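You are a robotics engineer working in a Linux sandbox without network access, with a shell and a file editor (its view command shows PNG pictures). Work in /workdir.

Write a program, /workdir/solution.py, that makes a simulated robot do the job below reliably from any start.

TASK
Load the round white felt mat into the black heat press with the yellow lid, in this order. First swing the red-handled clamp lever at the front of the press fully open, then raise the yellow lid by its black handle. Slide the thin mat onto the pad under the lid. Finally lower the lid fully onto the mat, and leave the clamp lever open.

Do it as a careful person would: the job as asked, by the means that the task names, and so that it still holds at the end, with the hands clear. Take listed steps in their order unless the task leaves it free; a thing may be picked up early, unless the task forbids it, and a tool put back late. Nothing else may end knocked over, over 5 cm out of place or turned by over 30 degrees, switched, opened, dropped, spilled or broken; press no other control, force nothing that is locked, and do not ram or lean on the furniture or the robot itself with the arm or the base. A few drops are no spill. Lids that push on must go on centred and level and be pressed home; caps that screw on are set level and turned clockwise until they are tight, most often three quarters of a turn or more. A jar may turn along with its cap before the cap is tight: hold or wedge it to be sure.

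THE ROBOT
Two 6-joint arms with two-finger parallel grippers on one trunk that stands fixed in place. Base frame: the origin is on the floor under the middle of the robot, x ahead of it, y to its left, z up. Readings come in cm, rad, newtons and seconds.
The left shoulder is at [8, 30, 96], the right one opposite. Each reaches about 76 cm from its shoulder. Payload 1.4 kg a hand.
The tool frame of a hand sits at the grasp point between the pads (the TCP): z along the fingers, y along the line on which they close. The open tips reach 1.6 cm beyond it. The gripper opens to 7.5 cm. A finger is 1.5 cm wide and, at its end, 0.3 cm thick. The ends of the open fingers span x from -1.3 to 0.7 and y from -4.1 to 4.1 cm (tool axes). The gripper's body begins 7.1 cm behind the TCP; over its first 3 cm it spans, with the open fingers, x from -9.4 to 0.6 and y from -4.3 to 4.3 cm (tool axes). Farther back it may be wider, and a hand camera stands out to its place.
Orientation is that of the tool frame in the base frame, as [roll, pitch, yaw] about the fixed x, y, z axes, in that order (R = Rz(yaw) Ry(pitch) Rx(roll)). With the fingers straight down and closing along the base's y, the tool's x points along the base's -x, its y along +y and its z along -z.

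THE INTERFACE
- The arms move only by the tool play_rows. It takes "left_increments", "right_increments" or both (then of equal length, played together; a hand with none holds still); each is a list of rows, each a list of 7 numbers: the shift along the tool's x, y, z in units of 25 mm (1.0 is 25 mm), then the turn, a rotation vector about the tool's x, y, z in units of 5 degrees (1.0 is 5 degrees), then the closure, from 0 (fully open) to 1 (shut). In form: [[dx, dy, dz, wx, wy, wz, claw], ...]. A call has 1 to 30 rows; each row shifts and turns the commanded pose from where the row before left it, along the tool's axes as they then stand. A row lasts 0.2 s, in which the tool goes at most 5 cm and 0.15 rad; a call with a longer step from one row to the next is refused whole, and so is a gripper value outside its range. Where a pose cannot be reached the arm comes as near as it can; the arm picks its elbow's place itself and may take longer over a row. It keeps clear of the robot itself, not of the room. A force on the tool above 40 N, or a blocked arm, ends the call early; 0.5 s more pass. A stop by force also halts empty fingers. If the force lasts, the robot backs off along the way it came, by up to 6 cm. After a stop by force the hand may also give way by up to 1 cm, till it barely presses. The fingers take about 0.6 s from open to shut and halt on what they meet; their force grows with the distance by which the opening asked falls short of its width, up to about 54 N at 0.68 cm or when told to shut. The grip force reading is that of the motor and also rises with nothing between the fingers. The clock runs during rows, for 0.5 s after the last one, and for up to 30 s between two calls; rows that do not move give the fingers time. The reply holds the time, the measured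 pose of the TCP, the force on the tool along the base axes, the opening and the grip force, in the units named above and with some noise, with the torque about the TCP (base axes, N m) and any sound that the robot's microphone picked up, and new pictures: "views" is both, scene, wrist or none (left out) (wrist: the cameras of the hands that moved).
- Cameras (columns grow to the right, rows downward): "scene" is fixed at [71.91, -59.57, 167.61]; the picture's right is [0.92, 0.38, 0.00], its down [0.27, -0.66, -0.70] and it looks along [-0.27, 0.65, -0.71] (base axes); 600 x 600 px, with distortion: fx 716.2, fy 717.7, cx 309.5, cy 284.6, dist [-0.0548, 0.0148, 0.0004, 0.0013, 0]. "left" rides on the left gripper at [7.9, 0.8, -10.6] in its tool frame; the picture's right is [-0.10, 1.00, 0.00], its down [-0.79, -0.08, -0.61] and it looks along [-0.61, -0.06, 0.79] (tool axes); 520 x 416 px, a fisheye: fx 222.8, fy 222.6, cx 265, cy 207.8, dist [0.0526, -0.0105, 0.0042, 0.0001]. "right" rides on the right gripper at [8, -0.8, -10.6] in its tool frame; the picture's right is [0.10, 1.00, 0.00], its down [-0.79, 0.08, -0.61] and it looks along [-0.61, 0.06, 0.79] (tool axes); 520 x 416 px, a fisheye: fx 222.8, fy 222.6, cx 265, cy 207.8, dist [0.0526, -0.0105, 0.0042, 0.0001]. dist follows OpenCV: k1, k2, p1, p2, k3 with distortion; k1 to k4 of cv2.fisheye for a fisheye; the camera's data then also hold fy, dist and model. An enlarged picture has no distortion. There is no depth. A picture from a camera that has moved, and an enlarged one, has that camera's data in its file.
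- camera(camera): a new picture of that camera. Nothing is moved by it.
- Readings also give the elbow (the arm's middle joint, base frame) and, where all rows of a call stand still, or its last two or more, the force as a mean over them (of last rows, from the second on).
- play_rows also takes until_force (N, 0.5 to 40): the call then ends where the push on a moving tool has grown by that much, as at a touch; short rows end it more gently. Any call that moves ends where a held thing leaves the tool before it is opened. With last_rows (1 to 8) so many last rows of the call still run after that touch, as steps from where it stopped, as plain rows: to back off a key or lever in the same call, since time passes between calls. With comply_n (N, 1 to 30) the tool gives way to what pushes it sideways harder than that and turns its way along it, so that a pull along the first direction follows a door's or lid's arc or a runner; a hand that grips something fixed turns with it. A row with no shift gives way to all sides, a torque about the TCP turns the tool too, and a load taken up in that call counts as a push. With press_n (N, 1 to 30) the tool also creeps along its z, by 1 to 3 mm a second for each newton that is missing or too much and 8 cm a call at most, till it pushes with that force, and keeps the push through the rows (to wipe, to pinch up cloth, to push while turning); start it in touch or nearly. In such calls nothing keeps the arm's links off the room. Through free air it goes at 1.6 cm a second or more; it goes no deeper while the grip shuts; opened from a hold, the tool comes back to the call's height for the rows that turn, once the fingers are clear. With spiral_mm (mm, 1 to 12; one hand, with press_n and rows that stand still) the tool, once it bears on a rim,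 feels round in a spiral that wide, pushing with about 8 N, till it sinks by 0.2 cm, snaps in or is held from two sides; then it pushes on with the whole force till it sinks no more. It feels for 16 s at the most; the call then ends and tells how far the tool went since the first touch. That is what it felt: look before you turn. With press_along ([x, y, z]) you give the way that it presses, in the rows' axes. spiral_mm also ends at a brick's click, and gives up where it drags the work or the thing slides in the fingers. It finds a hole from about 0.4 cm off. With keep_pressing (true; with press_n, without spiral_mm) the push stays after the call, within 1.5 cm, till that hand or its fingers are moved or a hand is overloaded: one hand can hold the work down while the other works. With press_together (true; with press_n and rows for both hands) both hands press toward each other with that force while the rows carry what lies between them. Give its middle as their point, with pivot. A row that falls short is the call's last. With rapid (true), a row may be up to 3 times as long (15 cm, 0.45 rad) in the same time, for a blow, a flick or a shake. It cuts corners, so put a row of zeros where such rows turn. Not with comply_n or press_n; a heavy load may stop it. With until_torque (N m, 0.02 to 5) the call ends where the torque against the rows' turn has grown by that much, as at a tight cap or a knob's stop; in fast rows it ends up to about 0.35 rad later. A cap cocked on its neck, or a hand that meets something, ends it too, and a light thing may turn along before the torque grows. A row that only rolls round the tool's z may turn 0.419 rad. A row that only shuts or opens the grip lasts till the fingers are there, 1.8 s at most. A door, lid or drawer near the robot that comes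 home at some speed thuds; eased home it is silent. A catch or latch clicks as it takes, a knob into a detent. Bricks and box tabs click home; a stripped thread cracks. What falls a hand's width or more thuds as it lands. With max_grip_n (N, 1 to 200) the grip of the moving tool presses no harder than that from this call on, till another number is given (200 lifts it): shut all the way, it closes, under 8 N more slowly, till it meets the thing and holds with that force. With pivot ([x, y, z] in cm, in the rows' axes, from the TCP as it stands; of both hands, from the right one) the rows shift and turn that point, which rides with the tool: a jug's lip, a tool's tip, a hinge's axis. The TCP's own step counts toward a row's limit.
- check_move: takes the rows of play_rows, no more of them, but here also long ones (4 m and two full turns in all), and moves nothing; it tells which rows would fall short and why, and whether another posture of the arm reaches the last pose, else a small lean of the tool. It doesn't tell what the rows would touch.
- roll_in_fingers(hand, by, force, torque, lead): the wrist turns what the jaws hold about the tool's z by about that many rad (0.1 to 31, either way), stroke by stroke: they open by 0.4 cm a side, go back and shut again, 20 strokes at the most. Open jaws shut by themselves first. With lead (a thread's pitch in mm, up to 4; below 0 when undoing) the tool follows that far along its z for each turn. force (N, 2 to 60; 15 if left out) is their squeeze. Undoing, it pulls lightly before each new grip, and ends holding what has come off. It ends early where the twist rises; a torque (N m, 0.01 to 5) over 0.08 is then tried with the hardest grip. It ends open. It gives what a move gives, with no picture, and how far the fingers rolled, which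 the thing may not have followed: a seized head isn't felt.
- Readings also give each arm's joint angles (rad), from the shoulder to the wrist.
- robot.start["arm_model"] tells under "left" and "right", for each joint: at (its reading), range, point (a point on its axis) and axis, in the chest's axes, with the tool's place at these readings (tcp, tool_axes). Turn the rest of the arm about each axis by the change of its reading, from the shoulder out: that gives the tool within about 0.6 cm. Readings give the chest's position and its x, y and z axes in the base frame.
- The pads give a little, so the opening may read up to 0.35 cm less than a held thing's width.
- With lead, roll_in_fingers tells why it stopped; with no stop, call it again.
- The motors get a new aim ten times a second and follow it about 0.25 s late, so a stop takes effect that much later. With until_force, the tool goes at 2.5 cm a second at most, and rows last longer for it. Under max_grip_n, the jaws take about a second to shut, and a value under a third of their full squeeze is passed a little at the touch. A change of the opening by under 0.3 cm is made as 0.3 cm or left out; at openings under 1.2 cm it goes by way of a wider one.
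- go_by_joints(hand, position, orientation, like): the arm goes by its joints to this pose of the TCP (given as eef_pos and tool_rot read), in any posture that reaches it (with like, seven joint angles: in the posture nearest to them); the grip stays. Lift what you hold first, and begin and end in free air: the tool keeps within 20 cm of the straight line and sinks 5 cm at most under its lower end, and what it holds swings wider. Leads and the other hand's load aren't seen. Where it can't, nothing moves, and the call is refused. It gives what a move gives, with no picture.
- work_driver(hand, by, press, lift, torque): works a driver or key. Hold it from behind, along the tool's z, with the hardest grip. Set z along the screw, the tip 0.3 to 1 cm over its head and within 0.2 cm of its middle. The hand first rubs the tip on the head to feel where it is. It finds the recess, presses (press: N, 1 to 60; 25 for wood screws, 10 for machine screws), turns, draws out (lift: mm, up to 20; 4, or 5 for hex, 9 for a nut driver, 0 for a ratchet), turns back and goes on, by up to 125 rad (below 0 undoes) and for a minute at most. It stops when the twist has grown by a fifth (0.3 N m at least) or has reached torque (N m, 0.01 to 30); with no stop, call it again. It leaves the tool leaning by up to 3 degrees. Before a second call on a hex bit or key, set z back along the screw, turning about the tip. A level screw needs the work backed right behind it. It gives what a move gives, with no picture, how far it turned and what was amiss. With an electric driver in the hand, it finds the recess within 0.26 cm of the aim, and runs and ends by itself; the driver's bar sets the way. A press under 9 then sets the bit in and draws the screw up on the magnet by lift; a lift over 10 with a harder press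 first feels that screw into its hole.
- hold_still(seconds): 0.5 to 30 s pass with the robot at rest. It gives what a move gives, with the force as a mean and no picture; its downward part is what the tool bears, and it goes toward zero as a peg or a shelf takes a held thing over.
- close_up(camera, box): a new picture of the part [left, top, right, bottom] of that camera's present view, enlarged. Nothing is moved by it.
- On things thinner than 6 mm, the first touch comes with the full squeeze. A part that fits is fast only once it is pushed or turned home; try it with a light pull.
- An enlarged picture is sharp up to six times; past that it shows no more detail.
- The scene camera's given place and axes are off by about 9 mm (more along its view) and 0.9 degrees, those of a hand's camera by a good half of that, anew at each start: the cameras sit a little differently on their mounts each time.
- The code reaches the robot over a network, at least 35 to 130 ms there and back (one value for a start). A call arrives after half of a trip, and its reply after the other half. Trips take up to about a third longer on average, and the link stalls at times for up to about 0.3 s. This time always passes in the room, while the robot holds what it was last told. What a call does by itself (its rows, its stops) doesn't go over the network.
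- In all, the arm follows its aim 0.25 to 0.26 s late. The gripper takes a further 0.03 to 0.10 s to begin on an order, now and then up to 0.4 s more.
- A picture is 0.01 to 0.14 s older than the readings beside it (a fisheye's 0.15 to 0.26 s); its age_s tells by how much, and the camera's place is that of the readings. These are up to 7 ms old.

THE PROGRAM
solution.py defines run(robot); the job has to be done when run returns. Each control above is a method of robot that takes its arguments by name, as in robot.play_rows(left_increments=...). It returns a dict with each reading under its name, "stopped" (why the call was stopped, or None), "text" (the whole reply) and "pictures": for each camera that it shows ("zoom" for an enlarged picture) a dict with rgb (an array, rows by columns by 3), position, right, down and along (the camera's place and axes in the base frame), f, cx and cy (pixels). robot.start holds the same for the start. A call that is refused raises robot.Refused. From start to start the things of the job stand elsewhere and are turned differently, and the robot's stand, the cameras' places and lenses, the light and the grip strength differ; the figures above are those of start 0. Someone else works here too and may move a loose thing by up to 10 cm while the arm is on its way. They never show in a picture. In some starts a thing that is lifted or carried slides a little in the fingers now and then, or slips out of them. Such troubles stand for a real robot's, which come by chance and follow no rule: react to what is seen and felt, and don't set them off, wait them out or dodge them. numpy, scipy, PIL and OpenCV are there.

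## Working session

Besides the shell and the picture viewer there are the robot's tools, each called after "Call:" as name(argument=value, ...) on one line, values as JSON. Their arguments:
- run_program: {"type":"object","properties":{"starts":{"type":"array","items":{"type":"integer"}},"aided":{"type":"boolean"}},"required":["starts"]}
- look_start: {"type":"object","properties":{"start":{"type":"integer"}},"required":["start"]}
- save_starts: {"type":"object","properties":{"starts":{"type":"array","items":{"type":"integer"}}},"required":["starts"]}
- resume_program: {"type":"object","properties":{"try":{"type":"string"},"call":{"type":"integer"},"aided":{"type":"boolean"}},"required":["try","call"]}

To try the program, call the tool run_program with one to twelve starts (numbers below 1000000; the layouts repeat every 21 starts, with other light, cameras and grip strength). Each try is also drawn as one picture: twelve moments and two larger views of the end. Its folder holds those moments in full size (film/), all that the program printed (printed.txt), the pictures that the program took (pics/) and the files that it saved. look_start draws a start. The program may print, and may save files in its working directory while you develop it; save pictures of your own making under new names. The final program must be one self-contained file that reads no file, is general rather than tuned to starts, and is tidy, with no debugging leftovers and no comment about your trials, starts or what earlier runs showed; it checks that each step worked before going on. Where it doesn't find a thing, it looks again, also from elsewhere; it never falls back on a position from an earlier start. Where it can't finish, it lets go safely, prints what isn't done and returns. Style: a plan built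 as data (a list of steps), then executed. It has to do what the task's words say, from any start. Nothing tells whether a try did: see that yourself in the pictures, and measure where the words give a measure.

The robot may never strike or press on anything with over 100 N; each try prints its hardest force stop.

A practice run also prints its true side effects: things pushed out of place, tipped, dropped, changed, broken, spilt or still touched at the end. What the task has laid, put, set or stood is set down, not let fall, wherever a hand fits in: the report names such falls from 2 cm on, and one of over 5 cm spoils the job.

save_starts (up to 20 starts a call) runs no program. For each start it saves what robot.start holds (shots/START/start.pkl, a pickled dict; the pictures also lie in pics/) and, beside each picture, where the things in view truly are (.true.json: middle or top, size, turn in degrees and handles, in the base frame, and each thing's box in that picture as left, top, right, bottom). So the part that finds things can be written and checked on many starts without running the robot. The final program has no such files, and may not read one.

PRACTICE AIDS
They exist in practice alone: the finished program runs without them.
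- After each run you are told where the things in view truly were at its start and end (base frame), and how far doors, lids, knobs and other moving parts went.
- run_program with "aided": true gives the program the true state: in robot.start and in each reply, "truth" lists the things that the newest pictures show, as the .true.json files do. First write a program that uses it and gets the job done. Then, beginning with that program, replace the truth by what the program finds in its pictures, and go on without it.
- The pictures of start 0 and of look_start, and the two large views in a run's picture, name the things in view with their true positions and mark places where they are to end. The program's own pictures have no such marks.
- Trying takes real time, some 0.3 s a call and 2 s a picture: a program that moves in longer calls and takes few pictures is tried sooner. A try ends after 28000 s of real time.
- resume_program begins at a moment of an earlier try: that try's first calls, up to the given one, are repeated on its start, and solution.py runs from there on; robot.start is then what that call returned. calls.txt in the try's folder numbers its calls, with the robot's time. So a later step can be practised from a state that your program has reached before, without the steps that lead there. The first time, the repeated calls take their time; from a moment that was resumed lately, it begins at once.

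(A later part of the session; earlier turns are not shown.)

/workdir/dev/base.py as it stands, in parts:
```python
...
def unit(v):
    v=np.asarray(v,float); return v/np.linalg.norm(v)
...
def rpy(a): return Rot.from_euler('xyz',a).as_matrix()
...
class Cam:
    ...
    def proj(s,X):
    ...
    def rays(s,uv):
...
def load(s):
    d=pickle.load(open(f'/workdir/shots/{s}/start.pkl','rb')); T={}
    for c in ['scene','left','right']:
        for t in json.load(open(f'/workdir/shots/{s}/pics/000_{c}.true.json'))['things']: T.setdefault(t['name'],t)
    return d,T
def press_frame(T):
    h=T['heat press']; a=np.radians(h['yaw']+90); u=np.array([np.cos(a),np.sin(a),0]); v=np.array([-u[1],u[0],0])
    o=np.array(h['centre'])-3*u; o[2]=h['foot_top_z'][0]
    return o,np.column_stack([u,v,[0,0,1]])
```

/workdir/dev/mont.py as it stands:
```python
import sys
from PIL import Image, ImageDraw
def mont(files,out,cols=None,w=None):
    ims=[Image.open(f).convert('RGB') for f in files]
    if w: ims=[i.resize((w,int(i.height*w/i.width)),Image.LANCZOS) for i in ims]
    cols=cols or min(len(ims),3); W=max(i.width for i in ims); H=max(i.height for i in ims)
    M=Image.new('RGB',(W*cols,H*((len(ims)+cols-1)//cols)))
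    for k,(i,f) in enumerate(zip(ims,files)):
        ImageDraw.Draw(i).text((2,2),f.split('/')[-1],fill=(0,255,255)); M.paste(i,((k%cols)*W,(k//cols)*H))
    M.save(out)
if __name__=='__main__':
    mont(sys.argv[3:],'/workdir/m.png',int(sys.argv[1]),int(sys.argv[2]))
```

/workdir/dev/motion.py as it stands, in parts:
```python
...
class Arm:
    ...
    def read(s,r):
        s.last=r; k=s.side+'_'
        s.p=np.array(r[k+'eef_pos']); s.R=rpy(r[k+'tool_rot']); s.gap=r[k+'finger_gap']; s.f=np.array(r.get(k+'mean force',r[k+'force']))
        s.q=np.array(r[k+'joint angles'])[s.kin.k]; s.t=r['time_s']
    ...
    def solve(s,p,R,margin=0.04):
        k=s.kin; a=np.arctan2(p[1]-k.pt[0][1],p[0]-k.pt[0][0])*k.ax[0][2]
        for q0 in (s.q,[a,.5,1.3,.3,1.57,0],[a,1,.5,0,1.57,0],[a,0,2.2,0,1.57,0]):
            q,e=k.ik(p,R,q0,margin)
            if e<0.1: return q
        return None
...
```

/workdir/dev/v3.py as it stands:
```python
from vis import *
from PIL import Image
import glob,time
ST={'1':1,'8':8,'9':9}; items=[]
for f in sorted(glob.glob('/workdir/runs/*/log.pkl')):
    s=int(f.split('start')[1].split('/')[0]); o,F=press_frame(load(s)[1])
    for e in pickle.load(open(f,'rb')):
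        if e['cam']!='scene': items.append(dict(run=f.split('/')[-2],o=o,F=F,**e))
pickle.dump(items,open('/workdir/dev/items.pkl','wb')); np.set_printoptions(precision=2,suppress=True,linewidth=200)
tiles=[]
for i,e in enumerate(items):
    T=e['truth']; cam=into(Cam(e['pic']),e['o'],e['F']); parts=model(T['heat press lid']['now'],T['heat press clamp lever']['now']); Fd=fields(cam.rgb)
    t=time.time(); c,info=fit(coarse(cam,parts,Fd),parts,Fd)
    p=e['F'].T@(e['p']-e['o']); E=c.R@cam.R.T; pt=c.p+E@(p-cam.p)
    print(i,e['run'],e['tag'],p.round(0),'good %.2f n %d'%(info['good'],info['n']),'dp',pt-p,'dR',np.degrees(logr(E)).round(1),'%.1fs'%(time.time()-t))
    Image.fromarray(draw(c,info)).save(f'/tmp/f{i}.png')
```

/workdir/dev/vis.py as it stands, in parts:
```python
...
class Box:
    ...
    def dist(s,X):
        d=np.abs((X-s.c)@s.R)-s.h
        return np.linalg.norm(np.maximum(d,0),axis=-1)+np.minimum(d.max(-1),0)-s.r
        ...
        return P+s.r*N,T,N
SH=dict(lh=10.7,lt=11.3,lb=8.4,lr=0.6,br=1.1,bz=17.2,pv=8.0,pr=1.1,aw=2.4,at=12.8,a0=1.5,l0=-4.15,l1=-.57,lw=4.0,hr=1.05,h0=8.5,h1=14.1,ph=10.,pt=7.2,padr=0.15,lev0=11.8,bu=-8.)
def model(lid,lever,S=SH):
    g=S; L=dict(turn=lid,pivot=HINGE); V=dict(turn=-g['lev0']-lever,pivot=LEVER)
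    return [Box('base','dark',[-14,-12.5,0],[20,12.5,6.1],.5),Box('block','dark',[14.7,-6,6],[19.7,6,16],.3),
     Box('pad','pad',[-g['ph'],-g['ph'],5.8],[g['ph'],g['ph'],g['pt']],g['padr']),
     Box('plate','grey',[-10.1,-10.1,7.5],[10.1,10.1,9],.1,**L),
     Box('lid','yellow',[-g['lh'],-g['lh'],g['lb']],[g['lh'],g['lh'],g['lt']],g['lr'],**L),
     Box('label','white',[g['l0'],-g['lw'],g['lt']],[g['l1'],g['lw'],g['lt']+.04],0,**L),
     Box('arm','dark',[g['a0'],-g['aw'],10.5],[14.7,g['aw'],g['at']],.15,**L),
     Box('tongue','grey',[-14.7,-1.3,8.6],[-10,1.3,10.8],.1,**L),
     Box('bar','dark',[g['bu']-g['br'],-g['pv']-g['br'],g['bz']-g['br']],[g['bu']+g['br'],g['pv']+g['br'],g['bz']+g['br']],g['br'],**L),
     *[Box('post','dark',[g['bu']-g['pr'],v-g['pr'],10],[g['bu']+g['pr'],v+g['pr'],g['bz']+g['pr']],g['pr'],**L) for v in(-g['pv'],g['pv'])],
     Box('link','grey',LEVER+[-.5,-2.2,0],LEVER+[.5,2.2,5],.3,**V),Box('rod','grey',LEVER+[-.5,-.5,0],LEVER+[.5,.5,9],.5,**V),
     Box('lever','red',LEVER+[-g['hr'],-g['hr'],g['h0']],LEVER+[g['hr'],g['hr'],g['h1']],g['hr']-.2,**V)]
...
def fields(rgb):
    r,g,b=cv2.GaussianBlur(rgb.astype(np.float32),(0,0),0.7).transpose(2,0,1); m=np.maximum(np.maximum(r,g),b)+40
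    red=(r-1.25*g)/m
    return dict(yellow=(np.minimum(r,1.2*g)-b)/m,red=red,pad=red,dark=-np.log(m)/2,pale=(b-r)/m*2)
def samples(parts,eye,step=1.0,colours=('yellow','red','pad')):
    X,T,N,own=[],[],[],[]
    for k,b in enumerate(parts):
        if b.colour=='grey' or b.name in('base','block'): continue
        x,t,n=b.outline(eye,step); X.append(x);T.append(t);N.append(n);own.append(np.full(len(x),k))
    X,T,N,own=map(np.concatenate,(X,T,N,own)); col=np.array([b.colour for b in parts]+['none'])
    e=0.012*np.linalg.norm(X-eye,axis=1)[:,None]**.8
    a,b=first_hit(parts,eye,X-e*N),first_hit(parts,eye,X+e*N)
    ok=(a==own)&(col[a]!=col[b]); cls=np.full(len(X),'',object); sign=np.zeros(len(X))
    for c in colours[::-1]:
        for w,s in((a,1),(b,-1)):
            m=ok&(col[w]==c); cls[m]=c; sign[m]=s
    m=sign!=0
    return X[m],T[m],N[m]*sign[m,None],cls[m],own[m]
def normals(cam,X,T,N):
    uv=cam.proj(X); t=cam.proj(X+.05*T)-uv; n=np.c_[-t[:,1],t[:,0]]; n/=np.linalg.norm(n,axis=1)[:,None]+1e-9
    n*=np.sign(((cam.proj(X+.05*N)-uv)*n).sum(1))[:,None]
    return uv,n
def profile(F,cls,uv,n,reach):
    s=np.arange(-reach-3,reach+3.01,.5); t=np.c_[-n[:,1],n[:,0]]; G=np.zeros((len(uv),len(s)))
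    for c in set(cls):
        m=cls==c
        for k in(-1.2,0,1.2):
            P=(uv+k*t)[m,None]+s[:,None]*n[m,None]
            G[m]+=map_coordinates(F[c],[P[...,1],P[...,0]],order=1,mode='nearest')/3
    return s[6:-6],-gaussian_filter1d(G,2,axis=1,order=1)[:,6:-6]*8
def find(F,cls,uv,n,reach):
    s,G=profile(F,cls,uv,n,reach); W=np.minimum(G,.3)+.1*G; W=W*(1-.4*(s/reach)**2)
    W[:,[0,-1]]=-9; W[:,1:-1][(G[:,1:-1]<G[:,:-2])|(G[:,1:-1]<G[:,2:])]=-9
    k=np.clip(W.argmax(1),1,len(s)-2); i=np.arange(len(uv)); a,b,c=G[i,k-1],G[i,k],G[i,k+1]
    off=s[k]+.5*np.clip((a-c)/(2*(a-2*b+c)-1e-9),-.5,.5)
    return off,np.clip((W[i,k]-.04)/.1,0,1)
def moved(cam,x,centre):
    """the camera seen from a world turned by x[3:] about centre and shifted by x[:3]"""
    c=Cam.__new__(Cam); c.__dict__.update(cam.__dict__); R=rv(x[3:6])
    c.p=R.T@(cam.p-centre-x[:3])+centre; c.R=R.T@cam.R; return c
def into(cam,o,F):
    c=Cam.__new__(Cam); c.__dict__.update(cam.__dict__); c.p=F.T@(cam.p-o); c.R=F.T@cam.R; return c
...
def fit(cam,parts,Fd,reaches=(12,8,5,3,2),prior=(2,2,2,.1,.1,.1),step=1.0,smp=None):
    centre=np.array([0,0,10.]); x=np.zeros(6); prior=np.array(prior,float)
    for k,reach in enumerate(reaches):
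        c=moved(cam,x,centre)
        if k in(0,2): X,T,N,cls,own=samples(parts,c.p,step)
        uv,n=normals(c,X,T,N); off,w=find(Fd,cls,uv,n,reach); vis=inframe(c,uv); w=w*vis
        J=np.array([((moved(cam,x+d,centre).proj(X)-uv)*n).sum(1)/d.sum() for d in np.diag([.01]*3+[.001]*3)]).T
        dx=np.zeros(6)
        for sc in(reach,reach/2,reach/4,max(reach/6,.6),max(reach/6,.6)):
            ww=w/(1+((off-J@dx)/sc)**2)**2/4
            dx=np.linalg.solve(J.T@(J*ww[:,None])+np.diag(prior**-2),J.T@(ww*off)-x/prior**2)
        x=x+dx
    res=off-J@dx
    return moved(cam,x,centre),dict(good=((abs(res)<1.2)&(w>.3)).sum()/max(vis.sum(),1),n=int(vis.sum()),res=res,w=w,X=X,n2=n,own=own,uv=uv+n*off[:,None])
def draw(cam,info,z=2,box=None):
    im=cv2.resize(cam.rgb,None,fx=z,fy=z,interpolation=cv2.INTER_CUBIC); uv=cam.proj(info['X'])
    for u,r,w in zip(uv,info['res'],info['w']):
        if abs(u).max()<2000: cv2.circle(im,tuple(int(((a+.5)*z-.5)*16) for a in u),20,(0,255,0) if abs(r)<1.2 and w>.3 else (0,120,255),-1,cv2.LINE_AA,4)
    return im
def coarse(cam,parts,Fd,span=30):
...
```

View /workdir/m.png

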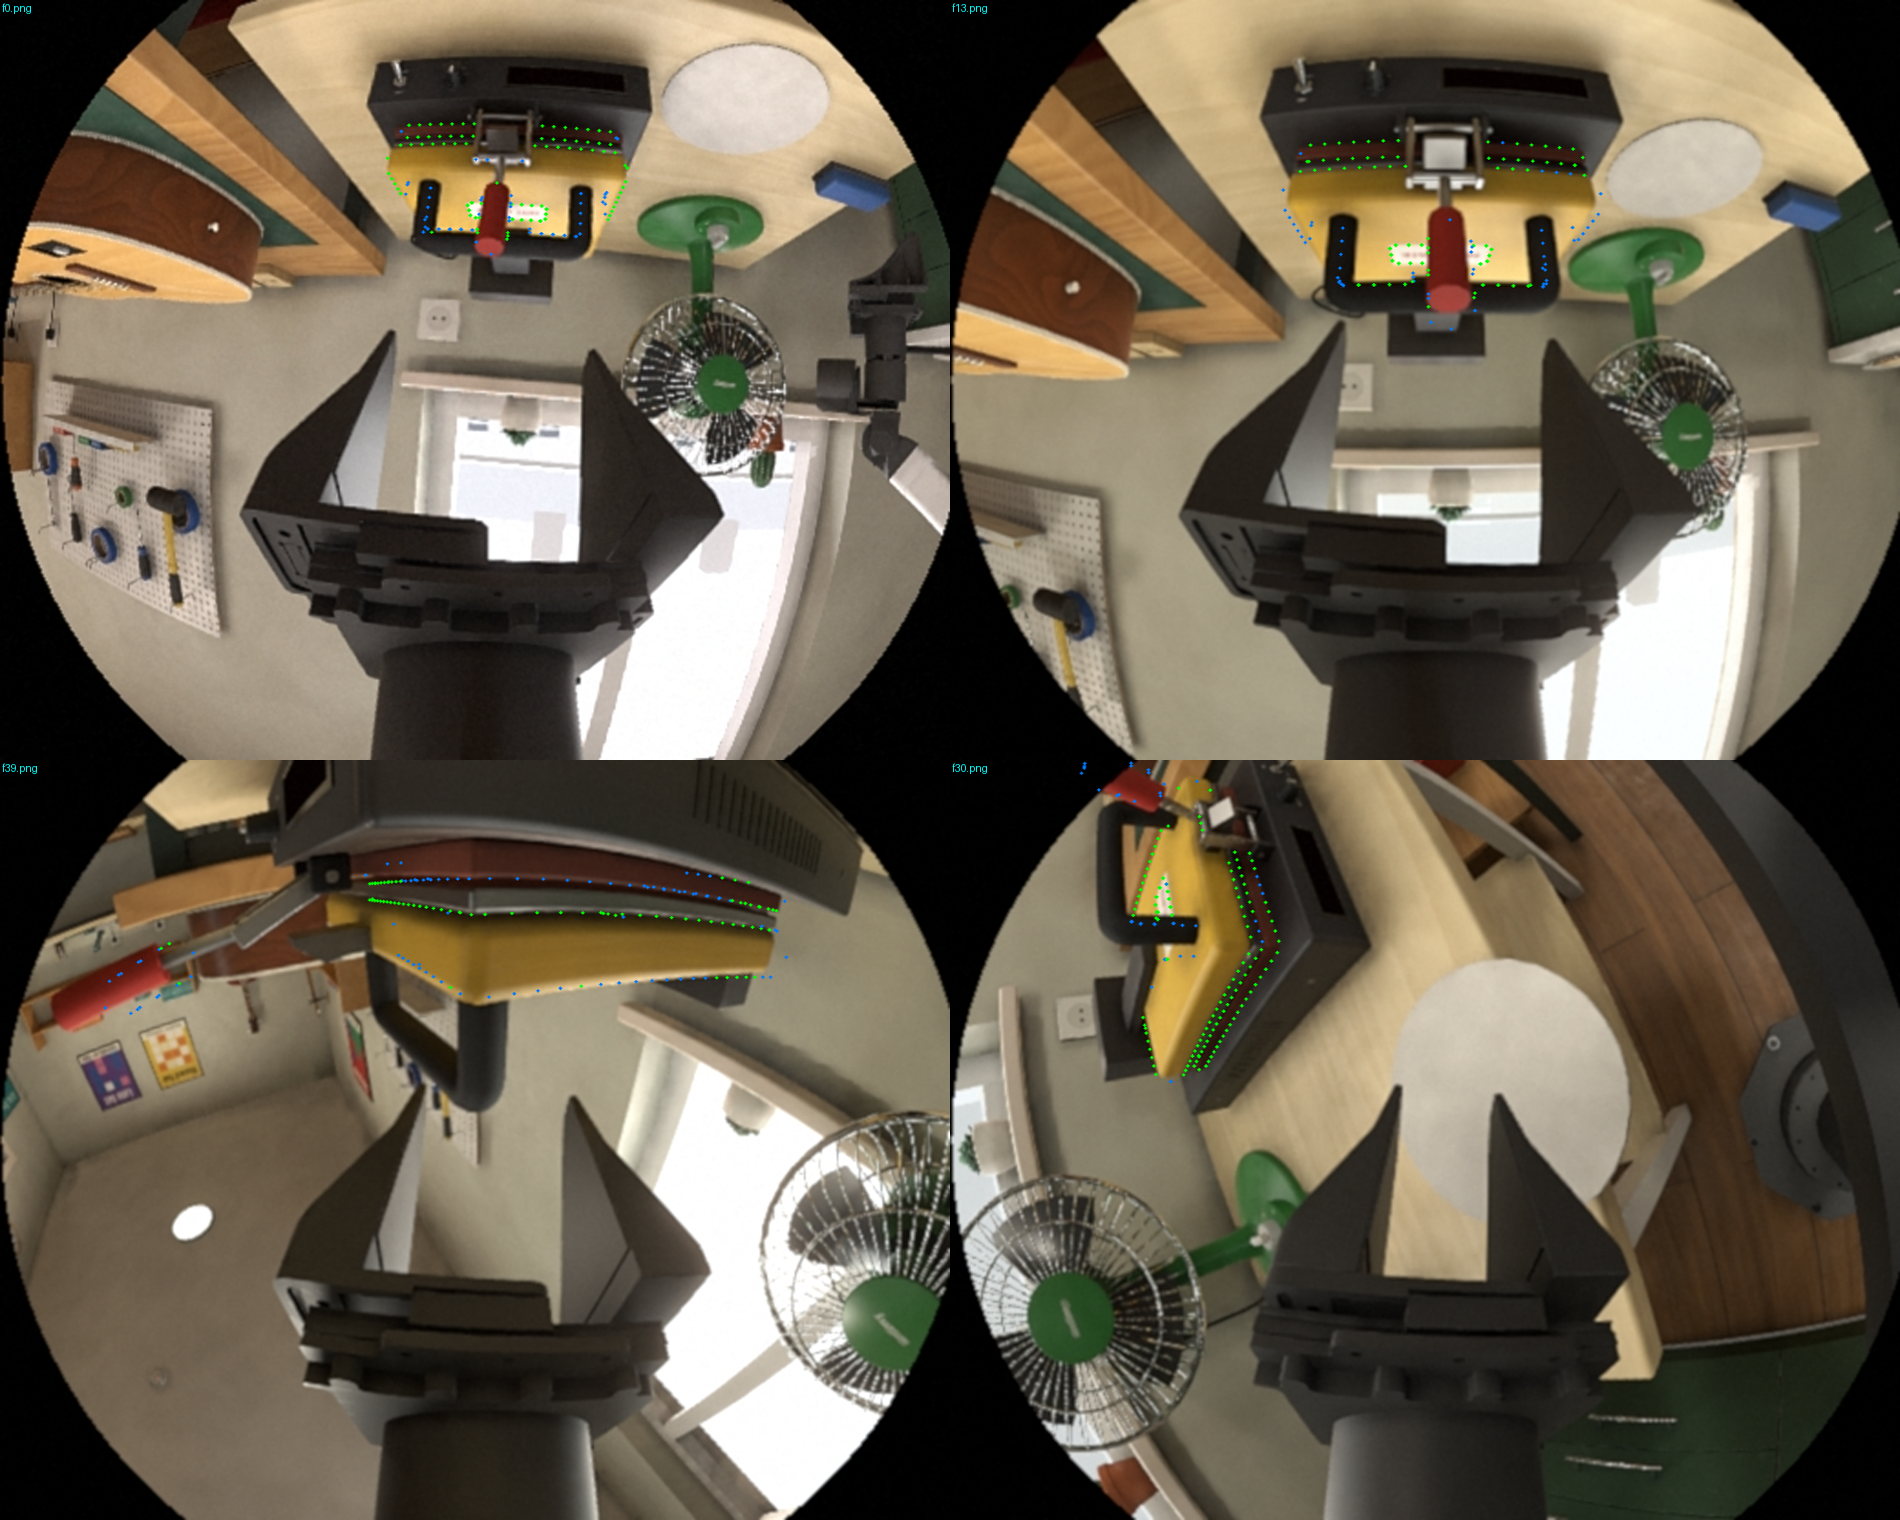

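```bash
cd /workdir/dev; python3 - <<'E'
import re
s=open('vis.py').read()
s=s.replace("SH=dict(lh=10.7,lt=11.3,lb=8.4,lr=0.6,br=1.1,bz=17.2,pv=8.0,pr=1.1,","SH=dict(bt=6.1,bb=0.,brr=.5,k0=14.7,k1=19.7,kw=6.,kt=16.,lh=10.7,lt=11.3,lb=8.4,lr=0.6,br=1.1,bz=17.2,pv=7.0,pr=1.0,")
s=s.replace("Box('base','dark',[-14,-12.5,0],[20,12.5,6.1],.5),Box('block','dark',[14.7,-6,6],[19.7,6,16],.3)","Box('base','dark',[-14,-12.5,g['bb']],[20,12.5,g['bt']],g['brr']),Box('block','dark',[g['k0'],-g['kw'],5],[g['k1'],g['kw'],g['kt']],.3)")
s=s.replace("if b.colour=='grey' or b.name in('base','block'): continue","if b.colour=='grey': continue")
s=s.replace("colours=('yellow','red','pad')):","colours=('yellow','red','pad','dark')):")
s=s.replace("m=ok&(col[w]==c); cls[m]=c","m=ok&(col[w]==c)&((c!='dark')|(col[b]!='grey')); cls[m]=c")
s=s.replace("n2=n,own=own,","n2=n,own=own,N=N,J=J,")
open('vis.py','w').write(s)
E
cat > v4.py <<'E'
from vis import *
import sys
np.set_printoptions(precision=2,suppress=True,linewidth=200)
items=pickle.load(open('items.pkl','rb')); V=[]
for i,e in enumerate(items):
    if i in(10,11,19,20,21,24,28): continue
    T=e['truth']; cam=into(Cam(e['pic']),e['o'],e['F']); V.append([cam,T['heat press lid']['now'],T['heat press clamp lever']['now'],fields(cam.rgb)])
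    V[-1][0]=coarse(cam,model(*V[-1][1:3]),V[-1][3])
for s in range(21):
    d,T=load(s); cam=into(Cam(d['pictures']['scene']),*press_frame(T)); V.append([cam,0,0,fields(cam.rgb)])
S=dict(SH); free=[k for k in S if k not in('ph','pt','bz','bu','padr')]
for it in range(7):
    H=np.eye(len(free))*4; g=np.zeros(len(free)); good=[]
    for v in V:
        parts=model(v[1],v[2],S); c,info=fit(v[0],parts,v[3],reaches=(20,12,8,5,3) if it==0 else (6,5,4,3),prior=(4,4,4,.1,.1,.1)); v[0]=c; good.append(info['good'])
        X,N,own=info['X'],info['N'],info['own']; px=((c.proj(X+.01*N)-c.proj(X))*info['n2']).sum(1)/.01
        def sd(P,X):
            out=np.zeros(len(X))
            for k,b in enumerate(P): out[own==k]=b.dist(X[own==k])
            return out
        sg=np.sign(sd(parts,X+.02*N)-sd(parts,X-.02*N)); Xo=X+.03*N*sg[:,None]; s0=sd(parts,Xo)
        A=np.array([-(sd(model(v[1],v[2],{**S,k:S[k]+.01}),Xo)-s0)/.01*sg*px for k in free]).T
        w=info['w']/(1+(info['res']/(2 if it<4 else 1))**2)**2; J=info['J']
        A=A-J@np.linalg.solve(J.T@(J*w[:,None])+1e-3*np.eye(6),J.T@(A*w[:,None]))
        H+=A.T@(A*w[:,None]); g+=A.T@(w*info['res'])
    d=np.linalg.solve(H,g)
    for k,x in zip(free,d): S[k]=round(S[k]+float(np.clip(x,-.4,.4)),3)
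    print(it,np.mean(good[:-21]).round(3),np.mean(good[-21:]).round(3),{k:S[k] for k in free} if it in(3,6) else '')
print(S)
E
python3 v4.py
```

```text
0 0.66 0.615 
1 0.73 0.692 
2 0.741 0.729 
3 0.738 0.732 {'bt': 6.111, 'bb': 0.284, 'brr': 0.788, 'k0': 14.426, 'k1': 19.43, 'kw': 5.915, 'kt': 15.819, 'lh': 10.891, 'lt': 11.271, 'lb': 8.326, 'lr': 0.949, 'br': 0.968, 'pv': 6.949, 'pr': 0.922, 'aw': 2.371, 'at': 12.691, 'a0': 1.627, 'l0': -4.243, 'l1': -0.743, 'lw': 4.005, 'hr': 1.026, 'h0': 8.148, 'h1': 14.198, 'lev0': 11.622}
4 0.741 0.72 
5 0.745 0.713 
6 0.736 0.724 {'bt': 6.084, 'bb': 0.296, 'brr': 0.728, 'k0': 14.447, 'k1': 19.438, 'kw': 5.909, 'kt': 15.836, 'lh': 10.924, 'lt': 11.277, 'lb': 8.294, 'lr': 1.048, 'br': 0.964, 'pv': 6.947, 'pr': 0.909, 'aw': 2.376, 'at': 12.687, 'a0': 1.63, 'l0': -4.246, 'l1': -0.742, 'lw': 4.007, 'hr': 1.021, 'h0': 8.119, 'h1': 14.202, 'lev0': 11.611}
{'bt': 6.084, 'bb': 0.296, 'brr': 0.728, 'k0': 14.447, 'k1': 19.438, 'kw': 5.909, 'kt': 15.836, 'lh': 10.924, 'lt': 11.277, 'lb': 8.294, 'lr': 1.048, 'br': 0.964, 'bz': 17.2, 'pv': 6.947, 'pr': 0.909, 'aw': 2.376, 'at': 12.687, 'a0': 1.63, 'l0': -4.246, 'l1': -0.742, 'lw': 4.007, 'hr': 1.021, 'h0': 8.119, 'h1': 14.202, 'ph': 10.0, 'pt': 7.2, 'padr': 0.15, 'lev0': 11.611, 'bu': -8.0}
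```

```bash
cd /workdir/dev; python3 - <<'E'
import re
s=open('vis.py').read()
s=re.sub(r"SH=dict\(.*\)\n","SH={'bt': 6.08, 'bb': 0.3, 'brr': 0.73, 'k0': 14.45, 'k1': 19.44, 'kw': 5.91, 'kt': 15.84, 'lh': 10.92, 'lt': 11.28, 'lb': 8.3, 'lr': 1.0, 'br': 0.96, 'bz': 17.2, 'pv': 6.95, 'pr': 0.92, 'aw': 2.38, 'at': 12.7, 'a0': 1.63, 'l0': -4.25, 'l1': -0.75, 'lw': 4.0, 'hr': 1.02, 'h0': 8.12, 'h1': 14.2, 'ph': 10.0, 'pt': 7.2, 'padr': 0.15, 'lev0': 11.6, 'bu': -8.0}\n",s)
open('vis.py','w').write(s)
E
python3 v3.py | cut -c1-110; cd ..; python3 dev/mont.py 2 800 /tmp/f1.png /tmp/f14.png /tmp/f39.png /tmp/f42.png
```

```text
0 004_start1 look [-27.   2.  29.] good 0.76 n 292 dp [-1.66  0.41  0.75] dR [-1.6 -0.9 -0.3] 0.1s
1 004_start1 pre [-20.  -0.  24.] good 0.76 n 286 dp [-1.64 -0.03  0.67] dR [-1.5 -1.2 -0.1] 0.1s
2 004_start1 at [-15.  -0.  19.] good 0.82 n 267 dp [-1.58 -0.2   0.64] dR [-1.2 -0.9  0.2] 0.1s
3 004_start1 rel [-25.  -0.  10.] good 0.76 n 340 dp [-1.83 -0.12  0.31] dR [-1.5 -1.5  0.5] 0.1s
4 004_start1 back [-30.  -0.  13.] good 0.71 n 310 dp [-1.86 -0.05  0.53] dR [-1.4 -1.   0.4] 0.1s
5 005_start1 pre [-15.   6.  18.] good 0.80 n 265 dp [-1.84  0.02  1.15] dR [-1.1 -1.   0.7] 0.1s
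6 005_start1 at [-8.  4. 17.] good 0.67 n 259 dp [-1.85  0.02  1.13] dR [-1.3 -0.7  0.3] 0.1s
7 005_start1 rel [-7.  3. 19.] good 0.73 n 270 dp [-1.72 -0.06  1.23] dR [-1.  -0.6  0.4] 0.1s
8 006_start1 pre [-15.   5.  18.] good 0.72 n 393 dp [-1.47  1.78  0.4 ] dR [-1.2 -0.8  0.5] 0.1s
9 006_start1 at [-7.  3. 17.] good 0.60 n 297 dp [-1.12  1.42  0.29] dR [-1.  -0.8  0.7] 0.1s
10 006_start1 rel [-6.  3. 18.] good 0.67 n 265 dp [-1.46  1.64  0.18] dR [-0.9 -0.3  0.1] 0.1s
11 007_start1 rel [-8.  3. 17.] good 0.72 n 313 dp [-1.1   1.69  0.61] dR [-1.1 -0.9  0.3] 0.1s
12 008_start9 look [-27.   2.  30.] good 0.73 n 355 dp [-0.14 -0.49  0.85] dR [ 3.2 -1.5 -3.3] 0.1s
13 008_start9 pre [-19.  -0.  24.] good 0.69 n 283 dp [-0.81 -0.94  0.37] dR [ 4.1 -2.6 -3.3] 0.1s
14 008_start9 back [-29.   0.  14.] good 0.69 n 353 dp [-0.58 -0.82  0.38] dR [ 3.7 -2.3 -2.7] 0.1s
15 008_start9 pre [-10.   4.  22.] good 0.82 n 396 dp [-0.65 -0.45  0.36] dR [ 3.2 -2.4 -3.7] 0.1s
16 008_start9 at [-8.  2. 16.] good 0.77 n 313 dp [-0.5  -0.37  0.44] dR [ 3.1 -2.5 -4.2] 0.1s
17 013_start8 above [-10.  27.  12.] good 0.78 n 237 dp [-0.57 -0.03 -0.23] dR [ 0.9  0.5 -1.7] 0.1s
18 013_start8 near [-10.  27.   3.] good 0.65 n 161 dp [ 0.04 -0.86 -0.53] dR [ 0.3  0.5 -2.3] 0.1s
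19 013_start8 press [-10.  27.   2.] good 0.56 n 193 dp [-0.38 -1.03 -0.44] dR [ 0.2  0.  -0.4] 0.1s
20 013_start8 pinch [-9. 25.  2.] good 0.54 n 179 dp [-0.6  -1.11  0.33] dR [ 2.8  0.2 -0.3] 0.1s
21 013_start8 drag [-10.  26.   2.] good 0.55 n 191 dp [-0.36 -1.24 -0.3 ] dR [ 0.5  0.1 -0. ] 0.1s
22 013_start8 drag2 [-15.  26.   2.] good 0.72 n 257 dp [-0.47 -0.24 -0.34] dR [ 0.6 -0.1 -1.7] 0.1s
23 013_start8 lift [-20.  27.   6.] good 0.81 n 299 dp [-0.5  -0.1  -0.31] dR [ 0.6  0.3 -1.6] 0.1s
24 014_start8 near [-2. 23.  3.] good 0.61 n 127 dp [ 0.28 -0.85 -0.85] dR [ 0.4 -0.6  0.1] 0.1s
25 014_start8 end [-19.  26.   2.] good 0.72 n 383 dp [-0.29 -0.22 -0.39] dR [ 0.3  0.2 -2.3] 0.1s
26 014_start8 lift [-19.  26.  10.] good 0.88 n 367 dp [-0.62 -0.04 -0.36] dR [ 1.   0.4 -1.4] 0.1s
27 016_start9 over [-3. 25.  7.] good 0.67 n 170 dp [-0.56 -0.83  0.77] dR [ 3.2 -0.6 -4.2] 0.1s
28 016_start9 near [-3. 26.  3.] good 0.65 n 124 dp [-0.51 -1.02  0.6 ] dR [ 2.2  0.1 -4.1] 0.1s
29 016_start9 lift [-18.  27.   9.] good 0.81 n 348 dp [-0.41 -0.54  0.68] dR [ 3.2 -1.1 -4. ] 0.1s
30 016_start9 above [-22.  28.  12.] good 0.87 n 357 dp [-0.53 -0.54  0.26] dR [ 3.8 -3.1 -3.8] 0.1s
31 018_start9 pre [-26.  32.   4.] good 0.79 n 232 dp [-0.67 -0.4   0.17] dR [ 3.7 -2.5 -3.8] 0.1s
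32 018_start9 at [-24.  30.   0.] good 0.72 n 190 dp [-0.58 -0.54  0.21] dR [ 4.  -2.7 -3.1] 0.1s
33 018_start9 shut [-24.  29.   1.] good 0.77 n 191 dp [-0.67 -0.47  0.08] dR [ 4.  -2.7 -3.1] 0.1s
34 018_start9 up [-24.  29.   4.] good 0.77 n 209 dp [-0.61 -0.41  0.19] dR [ 4.  -2.8 -3.1] 0.1s
35 018_start9 up [-22.  29.   6.] good 0.83 n 279 dp [-0.6  -0.43  0.18] dR [ 4.  -2.7 -3.1] 0.1s
36 018_start9 up [-20.  29.  10.] good 0.90 n 305 dp [-0.6  -0.38  0.2 ] dR [ 3.8 -2.7 -3.1] 0.1s
37 018_start9 up [-17.  30.  12.] good 0.83 n 269 dp [-0.58 -0.56  0.25] dR [ 4.3 -2.8 -2.8] 0.1s
38 018_start9 firm [-17.  30.  12.] good 0.83 n 265 dp [-0.62 -0.39  0.41] dR [ 4.5 -2.8 -3. ] 0.1s
39 022_start9 pre [-10.  12.  15.] good 0.61 n 328 dp [-0.42 -0.26  0.07] dR [ 1.5 -4.4  0.7] 0.1s
40 022_start9 at [-8.  7. 14.] good 0.62 n 164 dp [-0.37  0.07  0.24] dR [ 1.2 -4.4  0.6] 0.1s
41 022_start9 grip [-8.  7. 14.] good 0.63 n 224 dp [-0.44  0.01  0.25] dR [ 1.1 -4.2  0.4] 0.1s
42 022_start9 relax [ 1.  7. 30.] good 0.64 n 246 dp [-0.37 -0.45 -0.06] dR [ 2.7 -4.4 -1.7] 0.1s
```

View /workdir/m.png

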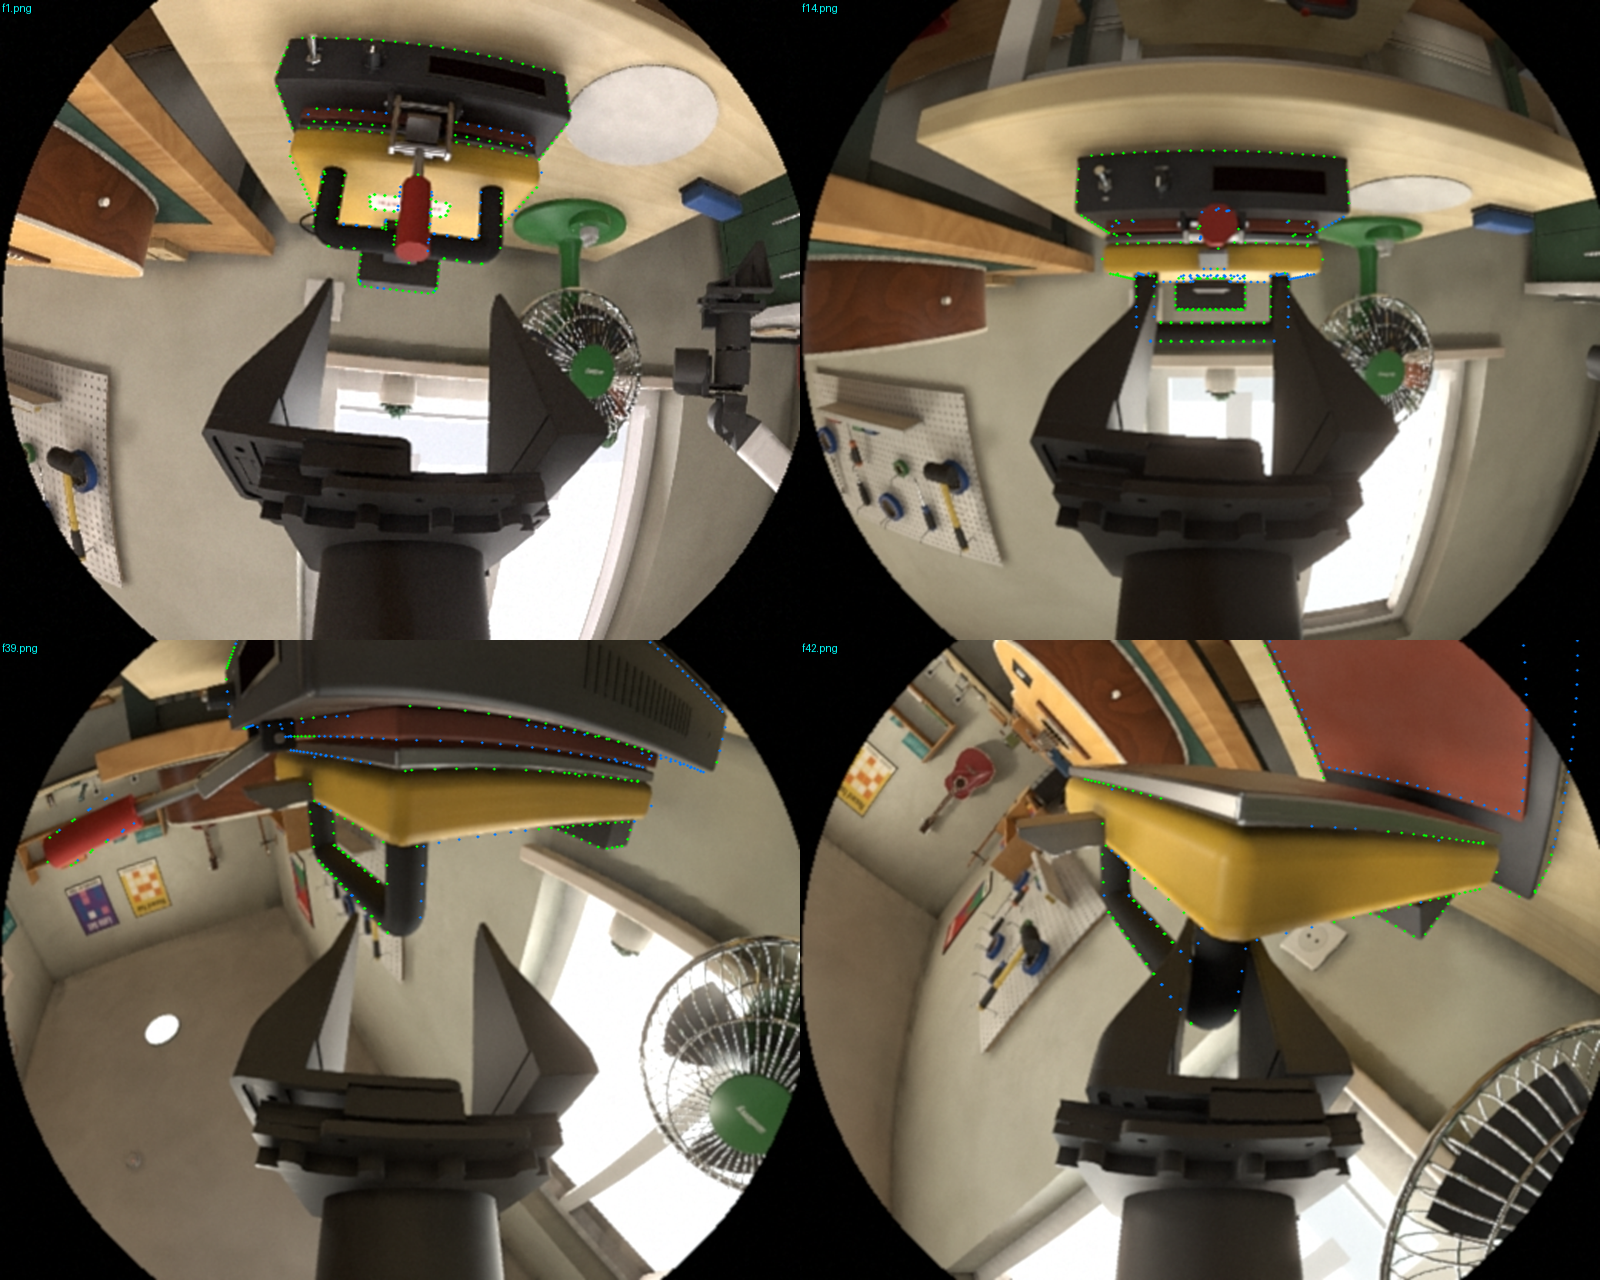

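```bash
cd /workdir/dev; cat > v5.py <<'E'
from vis import *
from PIL import Image
np.set_printoptions(precision=2,suppress=True,linewidth=200)
items=pickle.load(open('items.pkl','rb')); e=items[13]; cam=into(Cam(e['pic']),e['p'],e['R']); print(cam.p,cam.R.T, e['gap'])
e=items[39]; c2=into(Cam(e['pic']),e['p'],e['R']); print(c2.p,c2.R.T)
g=cv2.cvtColor(items[1]['pic']['rgb'],cv2.COLOR_RGB2GRAY); m=(g<70).astype('uint8'); m[:176]=0; m[:,:125]=0; m[:,398:]=0; m[310:]=0
n,lab=cv2.connectedComponents(m); k=lab[250,190]; cs=cv2.findContours((lab==k).astype('uint8'),cv2.RETR_EXTERNAL,cv2.CHAIN_APPROX_NONE)[0][0]
print(cv2.approxPolyDP(cs,1.0,True)[:,0].tolist())
im=cv2.resize(items[1]['pic']['rgb'][170:320,120:410],None,fx=4,fy=4,interpolation=cv2.INTER_CUBIC); im2=cv2.resize(items[13]['pic']['rgb'][170:320,120:410],None,fx=4,fy=4,interpolation=cv2.INTER_CUBIC)
Image.fromarray((255*(np.vstack([im,im2])/255.)**.6).astype('uint8')).save('/workdir/m.png')
E
python3 v5.py
```

```text
[  7.95  -0.69 -10.66] [[ 0.1   1.    0.  ]
 [-0.79  0.08 -0.61]
 [-0.61  0.06  0.79]] 7.5
[  7.93  -0.78 -10.74] [[ 0.1   1.   -0.  ]
 [-0.79  0.08 -0.61]
 [-0.61  0.06  0.79]]
[[0, 0], [0, 415], [519, 415], [519, 0]]
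```

View /workdir/m.png

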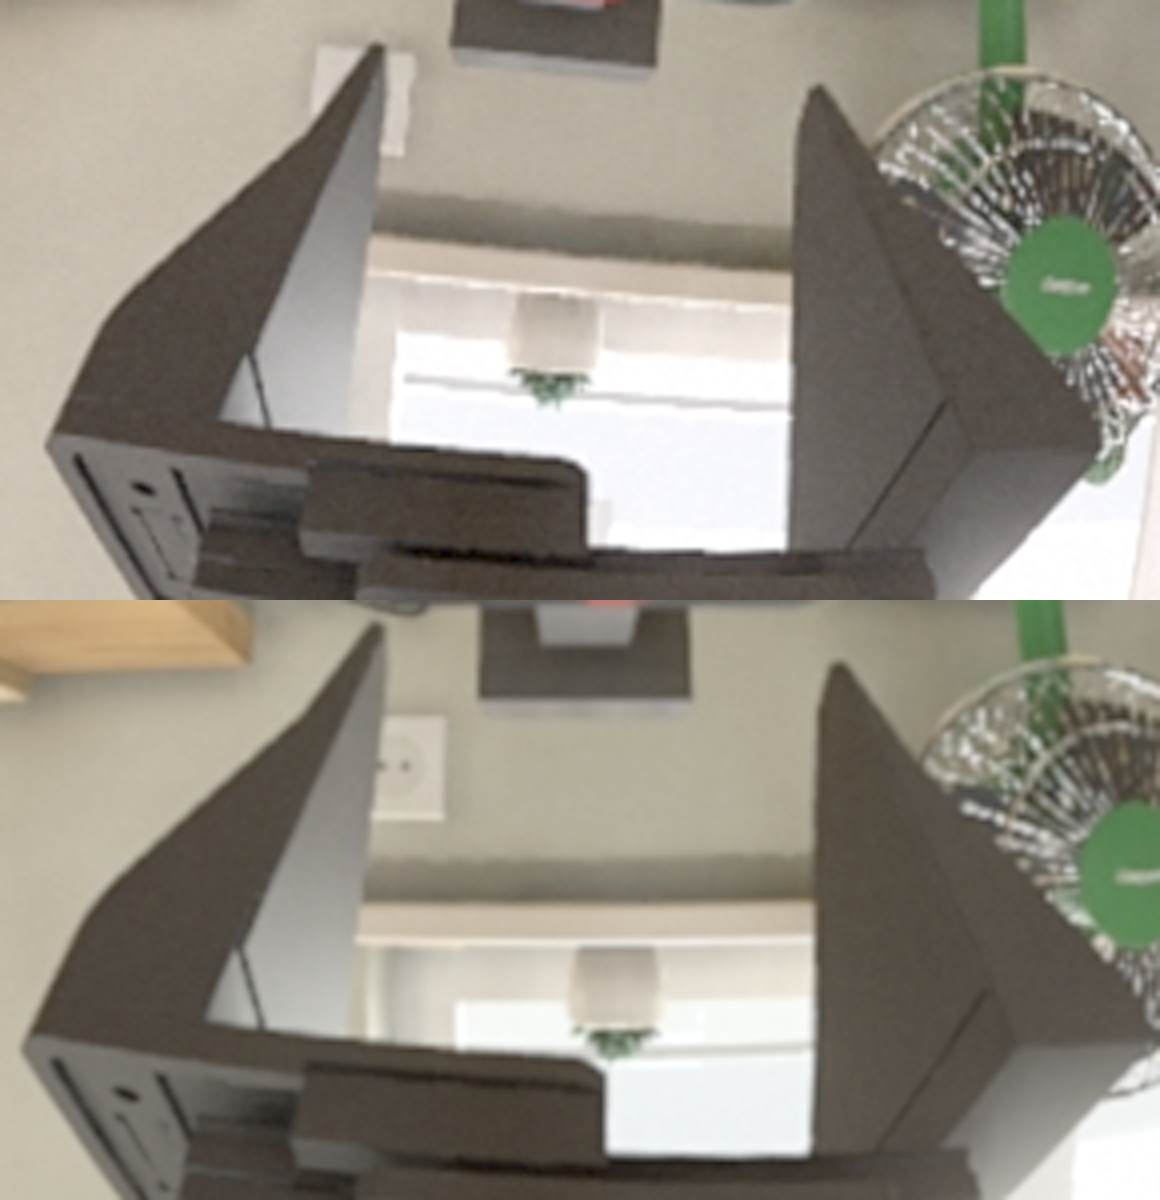

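```bash
cd /workdir/dev; cat > v6.py <<'E'
from vis import *
from PIL import Image
np.set_printoptions(precision=2,suppress=True,linewidth=200)
items=pickle.load(open('items.pkl','rb')); e=items[1]; cam=into(Cam(e['pic']),e['p'],e['R'])
px=lambda L:(np.array(L)+.5)/4-.5+[120,170]
def back(c,uv,ax,val):
    r=c.rays(uv); return c.p+r*((val-c.p[ax])/r[:,ax])[:,None]
def learn(c):
    o=back(c,px([(375,43),(308,133),(115,305),(46,440)]),0,.6); i=back(c,px([(812,88),(797,140),(788,545)]),1,3.75)
    return np.c_[-o[:,1]-3.75,o[:,2]],i[:,[0,2]]
def outline(OUT,INN,gap):
    X,T,N,seg=[],[],[],[]; k=0
    for s in(-1,1):
        for j,(L,n) in enumerate(((np.c_[np.full(len(OUT),.6),s*(gap/2+OUT[:,0]),OUT[:,1]],[0,s,.3]),(np.c_[INN[:,0],np.full(len(INN),s*gap/2),INN[:,1]],[0,-s,0]))):
            for a,b in zip(L,L[1:]):
                m=max(3,int(abs(b-a)[2]/.25)); t=(np.arange(m)+.5)/m; X.append(a+t[:,None]*(b-a)); T.append(np.tile(unit(b-a),(m,1))); N.append(np.tile(n,(m,1))); seg+=[k]*m; k+=1
    return *map(np.vstack,(X,T,N)),np.array(seg)
def mount(c,OUT,INN,gap):
    X,T,N,seg=outline(OUT,INN,gap); Fd=fields(c.rgb); cls=np.full(len(X),'dark',object)
    uv,n=normals(c,X,T,N); s,G=profile(Fd,cls,uv,n,20); G=np.clip(G,-.03,.2); c0=c
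    J=np.array([((moved(c,d,c.p).proj(X)-uv)*n).sum(1)/d.sum() for d in np.diag([.01]*3+[.001]*3)]).T
    g=np.arange(-1,1.01,.08); S=np.array(np.meshgrid(g,g,g)).reshape(3,-1).T
    k=np.clip(np.round((S@J[:,:3].T+20)*2).astype(int),0,len(s)-1); x=np.r_[S[G[np.arange(len(X)),k].sum(1).argmax()],0,0,0]
    prior=np.array([.4]*3+[.006]*3)
    for reach in(4,3,2):
        c=moved(c0,x,c0.p); uv,n=normals(c,X,T,N); off,w=find(Fd,cls,uv,n,reach); dx=np.zeros(6)
        for sc in(2,1,.7):
            ww=w/(1+((off-J@dx)/sc)**2)**2/4; dx=np.linalg.solve(J.T@(J*ww[:,None])+np.diag(prior**-2),J.T@(ww*off)-x/prior**2)
        x=x+dx
    res=off-J@dx; return moved(c0,x,c0.p),x,dict(res=res,w=w,X=X,seg=seg,n=n,J=J,good=((abs(res)<1)&(w>.3)).mean())
if __name__=='__main__':
    C=[]
    for s in range(40):
        d,T=load(s)
        for h in('right','left'): C.append(into(Cam(d['pictures'][h]),np.array(d[h+'_eef_pos']),rpy(d[h+'_tool_rot'])))
    c1=cam
    for it in range(3):
        OUT,INN=learn(c1); R=[mount(c,OUT,INN,7.5) for c in C]; xs=np.array([r[1] for r in R]); m=np.median(xs,0); print(it,m,xs.std(0),np.mean([r[2]['good'] for r in R]).round(2),OUT.tolist()[0],INN.tolist()[0])
        c1=moved(c1,-m*[1,1,1,0,0,0],c1.p)
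    for it in range(4):
        P=np.r_[OUT.ravel(),INN.ravel()]; un=lambda P:(P[:8].reshape(4,2),P[8:].reshape(3,2)); H=np.eye(14)*300; g=np.zeros(14)
        R=[mount(c,OUT,INN,7.5) for c in C]
        for c,x,f in R:
            A=[]
            for k in range(14):
                X2=outline(*un(P+1e-4*np.eye(14)[k]),7.5)[0]; A.append(((c.proj(X2)-c.proj(f['X']))*f['n']).sum(1)/1e-4)
            A=np.array(A).T; w=f['w']/(1+f['res']**2)**2; H+=A.T@(A*w[:,None]); g+=A.T@(w*f['res'])
        OUT,INN=un(P+np.linalg.solve(H,g)); xs=np.array([r[1] for r in R]); print(np.mean([r[2]['good'] for r in R]).round(2),np.min([r[2]['good'] for r in R]).round(2),xs[::2].mean(0),xs[1::2].mean(0),xs.std(0))
    print(OUT.round(2).tolist(),INN.round(2).tolist())
    for i,e in enumerate(items):
        if e['gap']>2.5 and i%2==0:
            c,x,f=mount(into(Cam(e['pic']),e['p'],e['R']),OUT,INN,e['gap']); print(i,e['run'],e['gap'],c.p,np.degrees(x[3:]),round(f['good'],2))
E
python3 v6.py
```

```text
0 [ 0.51 -0.01 -0.06  0.    0.   -0.  ] [0.33 0.32 0.31 0.   0.   0.  ] 0.46 [-0.4131432437644884, 1.379742099042426] [0.2199720256540214, 1.7379463349308786]
1 [ 0.09  0.02  0.    0.    0.   -0.  ] [0.39 0.3  0.34 0.   0.   0.  ] 0.48 [-0.2289517953493978, 2.153928500711155] [0.717365880056561, 1.6987987333931187]
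2 [ 0.01  0.02  0.08  0.    0.   -0.  ] [0.41 0.29 0.34 0.   0.   0.  ] 0.47 [-0.22033528240297695, 2.302320479085063] [0.8428656050531282, 1.6433533788841075]
0.47 0.22 [ 0.06  0.02  0.13  0.    0.   -0.  ] [ 0.05  0.03 -0.06 -0.   -0.   -0.  ] [0.41 0.29 0.34 0.   0.   0.  ]
0.49 0.16 [ 0.03  0.02  0.16  0.    0.   -0.  ] [ 0.05  0.02 -0.05  0.   -0.   -0.  ] [0.39 0.3  0.35 0.   0.   0.  ]
0.51 0.19 [ 0.03  0.03  0.16  0.    0.   -0.  ] [ 0.05  0.02 -0.06  0.   -0.   -0.  ] [0.39 0.3  0.35 0.   0.   0.  ]
0.53 0.21 [ 0.02  0.03  0.18  0.    0.   -0.  ] [ 0.05  0.02 -0.07  0.   -0.   -0.  ] [0.4  0.3  0.36 0.   0.   0.  ]
[[-0.19, 2.31], [0.33, -0.29], [1.97, -4.3], [1.87, -5.88]] [[0.84, 1.46], [-0.57, 1.46], [-4.25, -3.81]]
0 004_start1 7.51 [  8.13  -1.01 -10.24] [ 0.   -0.02 -0.02] 0.44
2 004_start1 7.51 [  8.22  -1.02 -10.45] [-0.02 -0.04 -0.01] 0.26
4 004_start1 5.29 [  8.01  -1.01 -10.21] [-0.05 -0.03 -0.01] 0.41
6 005_start1 5.96 [  8.1   -1.06 -10.29] [-0.08 -0.   -0.01] 0.44
8 006_start1 5.99 [  8.2   -0.9  -10.79] [ 0.04 -0.02  0.  ] 0.43
10 006_start1 6.1 [  8.07  -1.01 -10.23] [-0.03 -0.03 -0.03] 0.42
12 008_start9 7.5 [  7.97  -1.22 -11.15] [-0.02  0.05 -0.09] 0.56
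14 008_start9 5.21 [  7.63  -1.09 -10.65] [-0.02  0.04 -0.08] 0.28
16 008_start9 6.02 [  7.9   -1.21 -11.05] [-0.02  0.05 -0.05] 0.6
18 013_start8 5.29 [  8.08  -0.68 -10.56] [ 0.03 -0.04  0.03] 0.62
28 016_start9 3.05 [  7.78  -1.2  -10.83] [-0.    0.03 -0.06] 0.55
30 016_start9 3.36 [  7.79  -1.21 -10.79] [-0.01  0.   -0.06] 0.6
32 018_start9 5.15 [  7.89  -1.22 -11.02] [ 0.04  0.03 -0.07] 0.56
40 022_start9 5.21 [  7.89  -1.21 -11.05] [ 0.01  0.03 -0.07] 0.46
```

```bash
cd /workdir/dev; cat > v7.py <<'E'
from v6 import *
OUT,INN=learn(cam); print(OUT,INN)
print(back(cam,px([(820,85),(868,165),(1102,440)]),0,.6),back(cam,px([(386,48),(381,130),(346,425)]),1,-3.75))
print('straight inner edges',back(cam,px([(380,48),(218,425),(815,88),(975,435)]),0,.6))
tiles=[]
for s,h in[(0,'right'),(2,'right'),(5,'right'),(0,'left'),(2,'left'),(5,'left')]:
    d,T=load(s); c,x,f=mount(into(Cam(d['pictures'][h]),np.array(d[h+'_eef_pos']),rpy(d[h+'_tool_rot'])),OUT,INN,7.5); print(x[:3],f['good'])
    tiles.append(draw(c,f,2)[300:680,200:860])
Image.fromarray(np.vstack([np.hstack(tiles[:3]),np.hstack(tiles[3:])])).save('/workdir/m.png')
E
python3 v7.py
```

```text
[[-0.41  1.38]
 [ 0.05 -1.03]
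 [ 1.49 -4.36]
 [ 1.56 -6.18]] [[ 0.22  1.74]
 [-0.85  1.72]
 [-4.95 -3.68]]
[[ 0.6   3.68  1.24]
 [ 0.6   3.95 -0.77]
 [ 0.6   5.67 -5.5 ]] [[-1.32 -3.75  4.36]
 [-2.73 -3.75  3.57]
 [-5.74 -3.75 -1.27]]
straight inner edges [[ 0.6  -3.23  1.24]
 [ 0.6  -3.63 -5.71]
 [ 0.6   3.57  1.14]
 [ 0.6   4.04 -5.37]]
[1.06 0.58 0.09] 0.46226415094339623
[ 0.61 -0.61  0.11] 0.4811320754716981
[ 1.   -0.51  0.16] 0.20754716981132076
[ 0.98 -0.23 -0.69] 0.5
[ 0.25  0.58 -0.2 ] 0.5377358490566038
[ 0.51  0.24 -0.42] 0.5471698113207547
```

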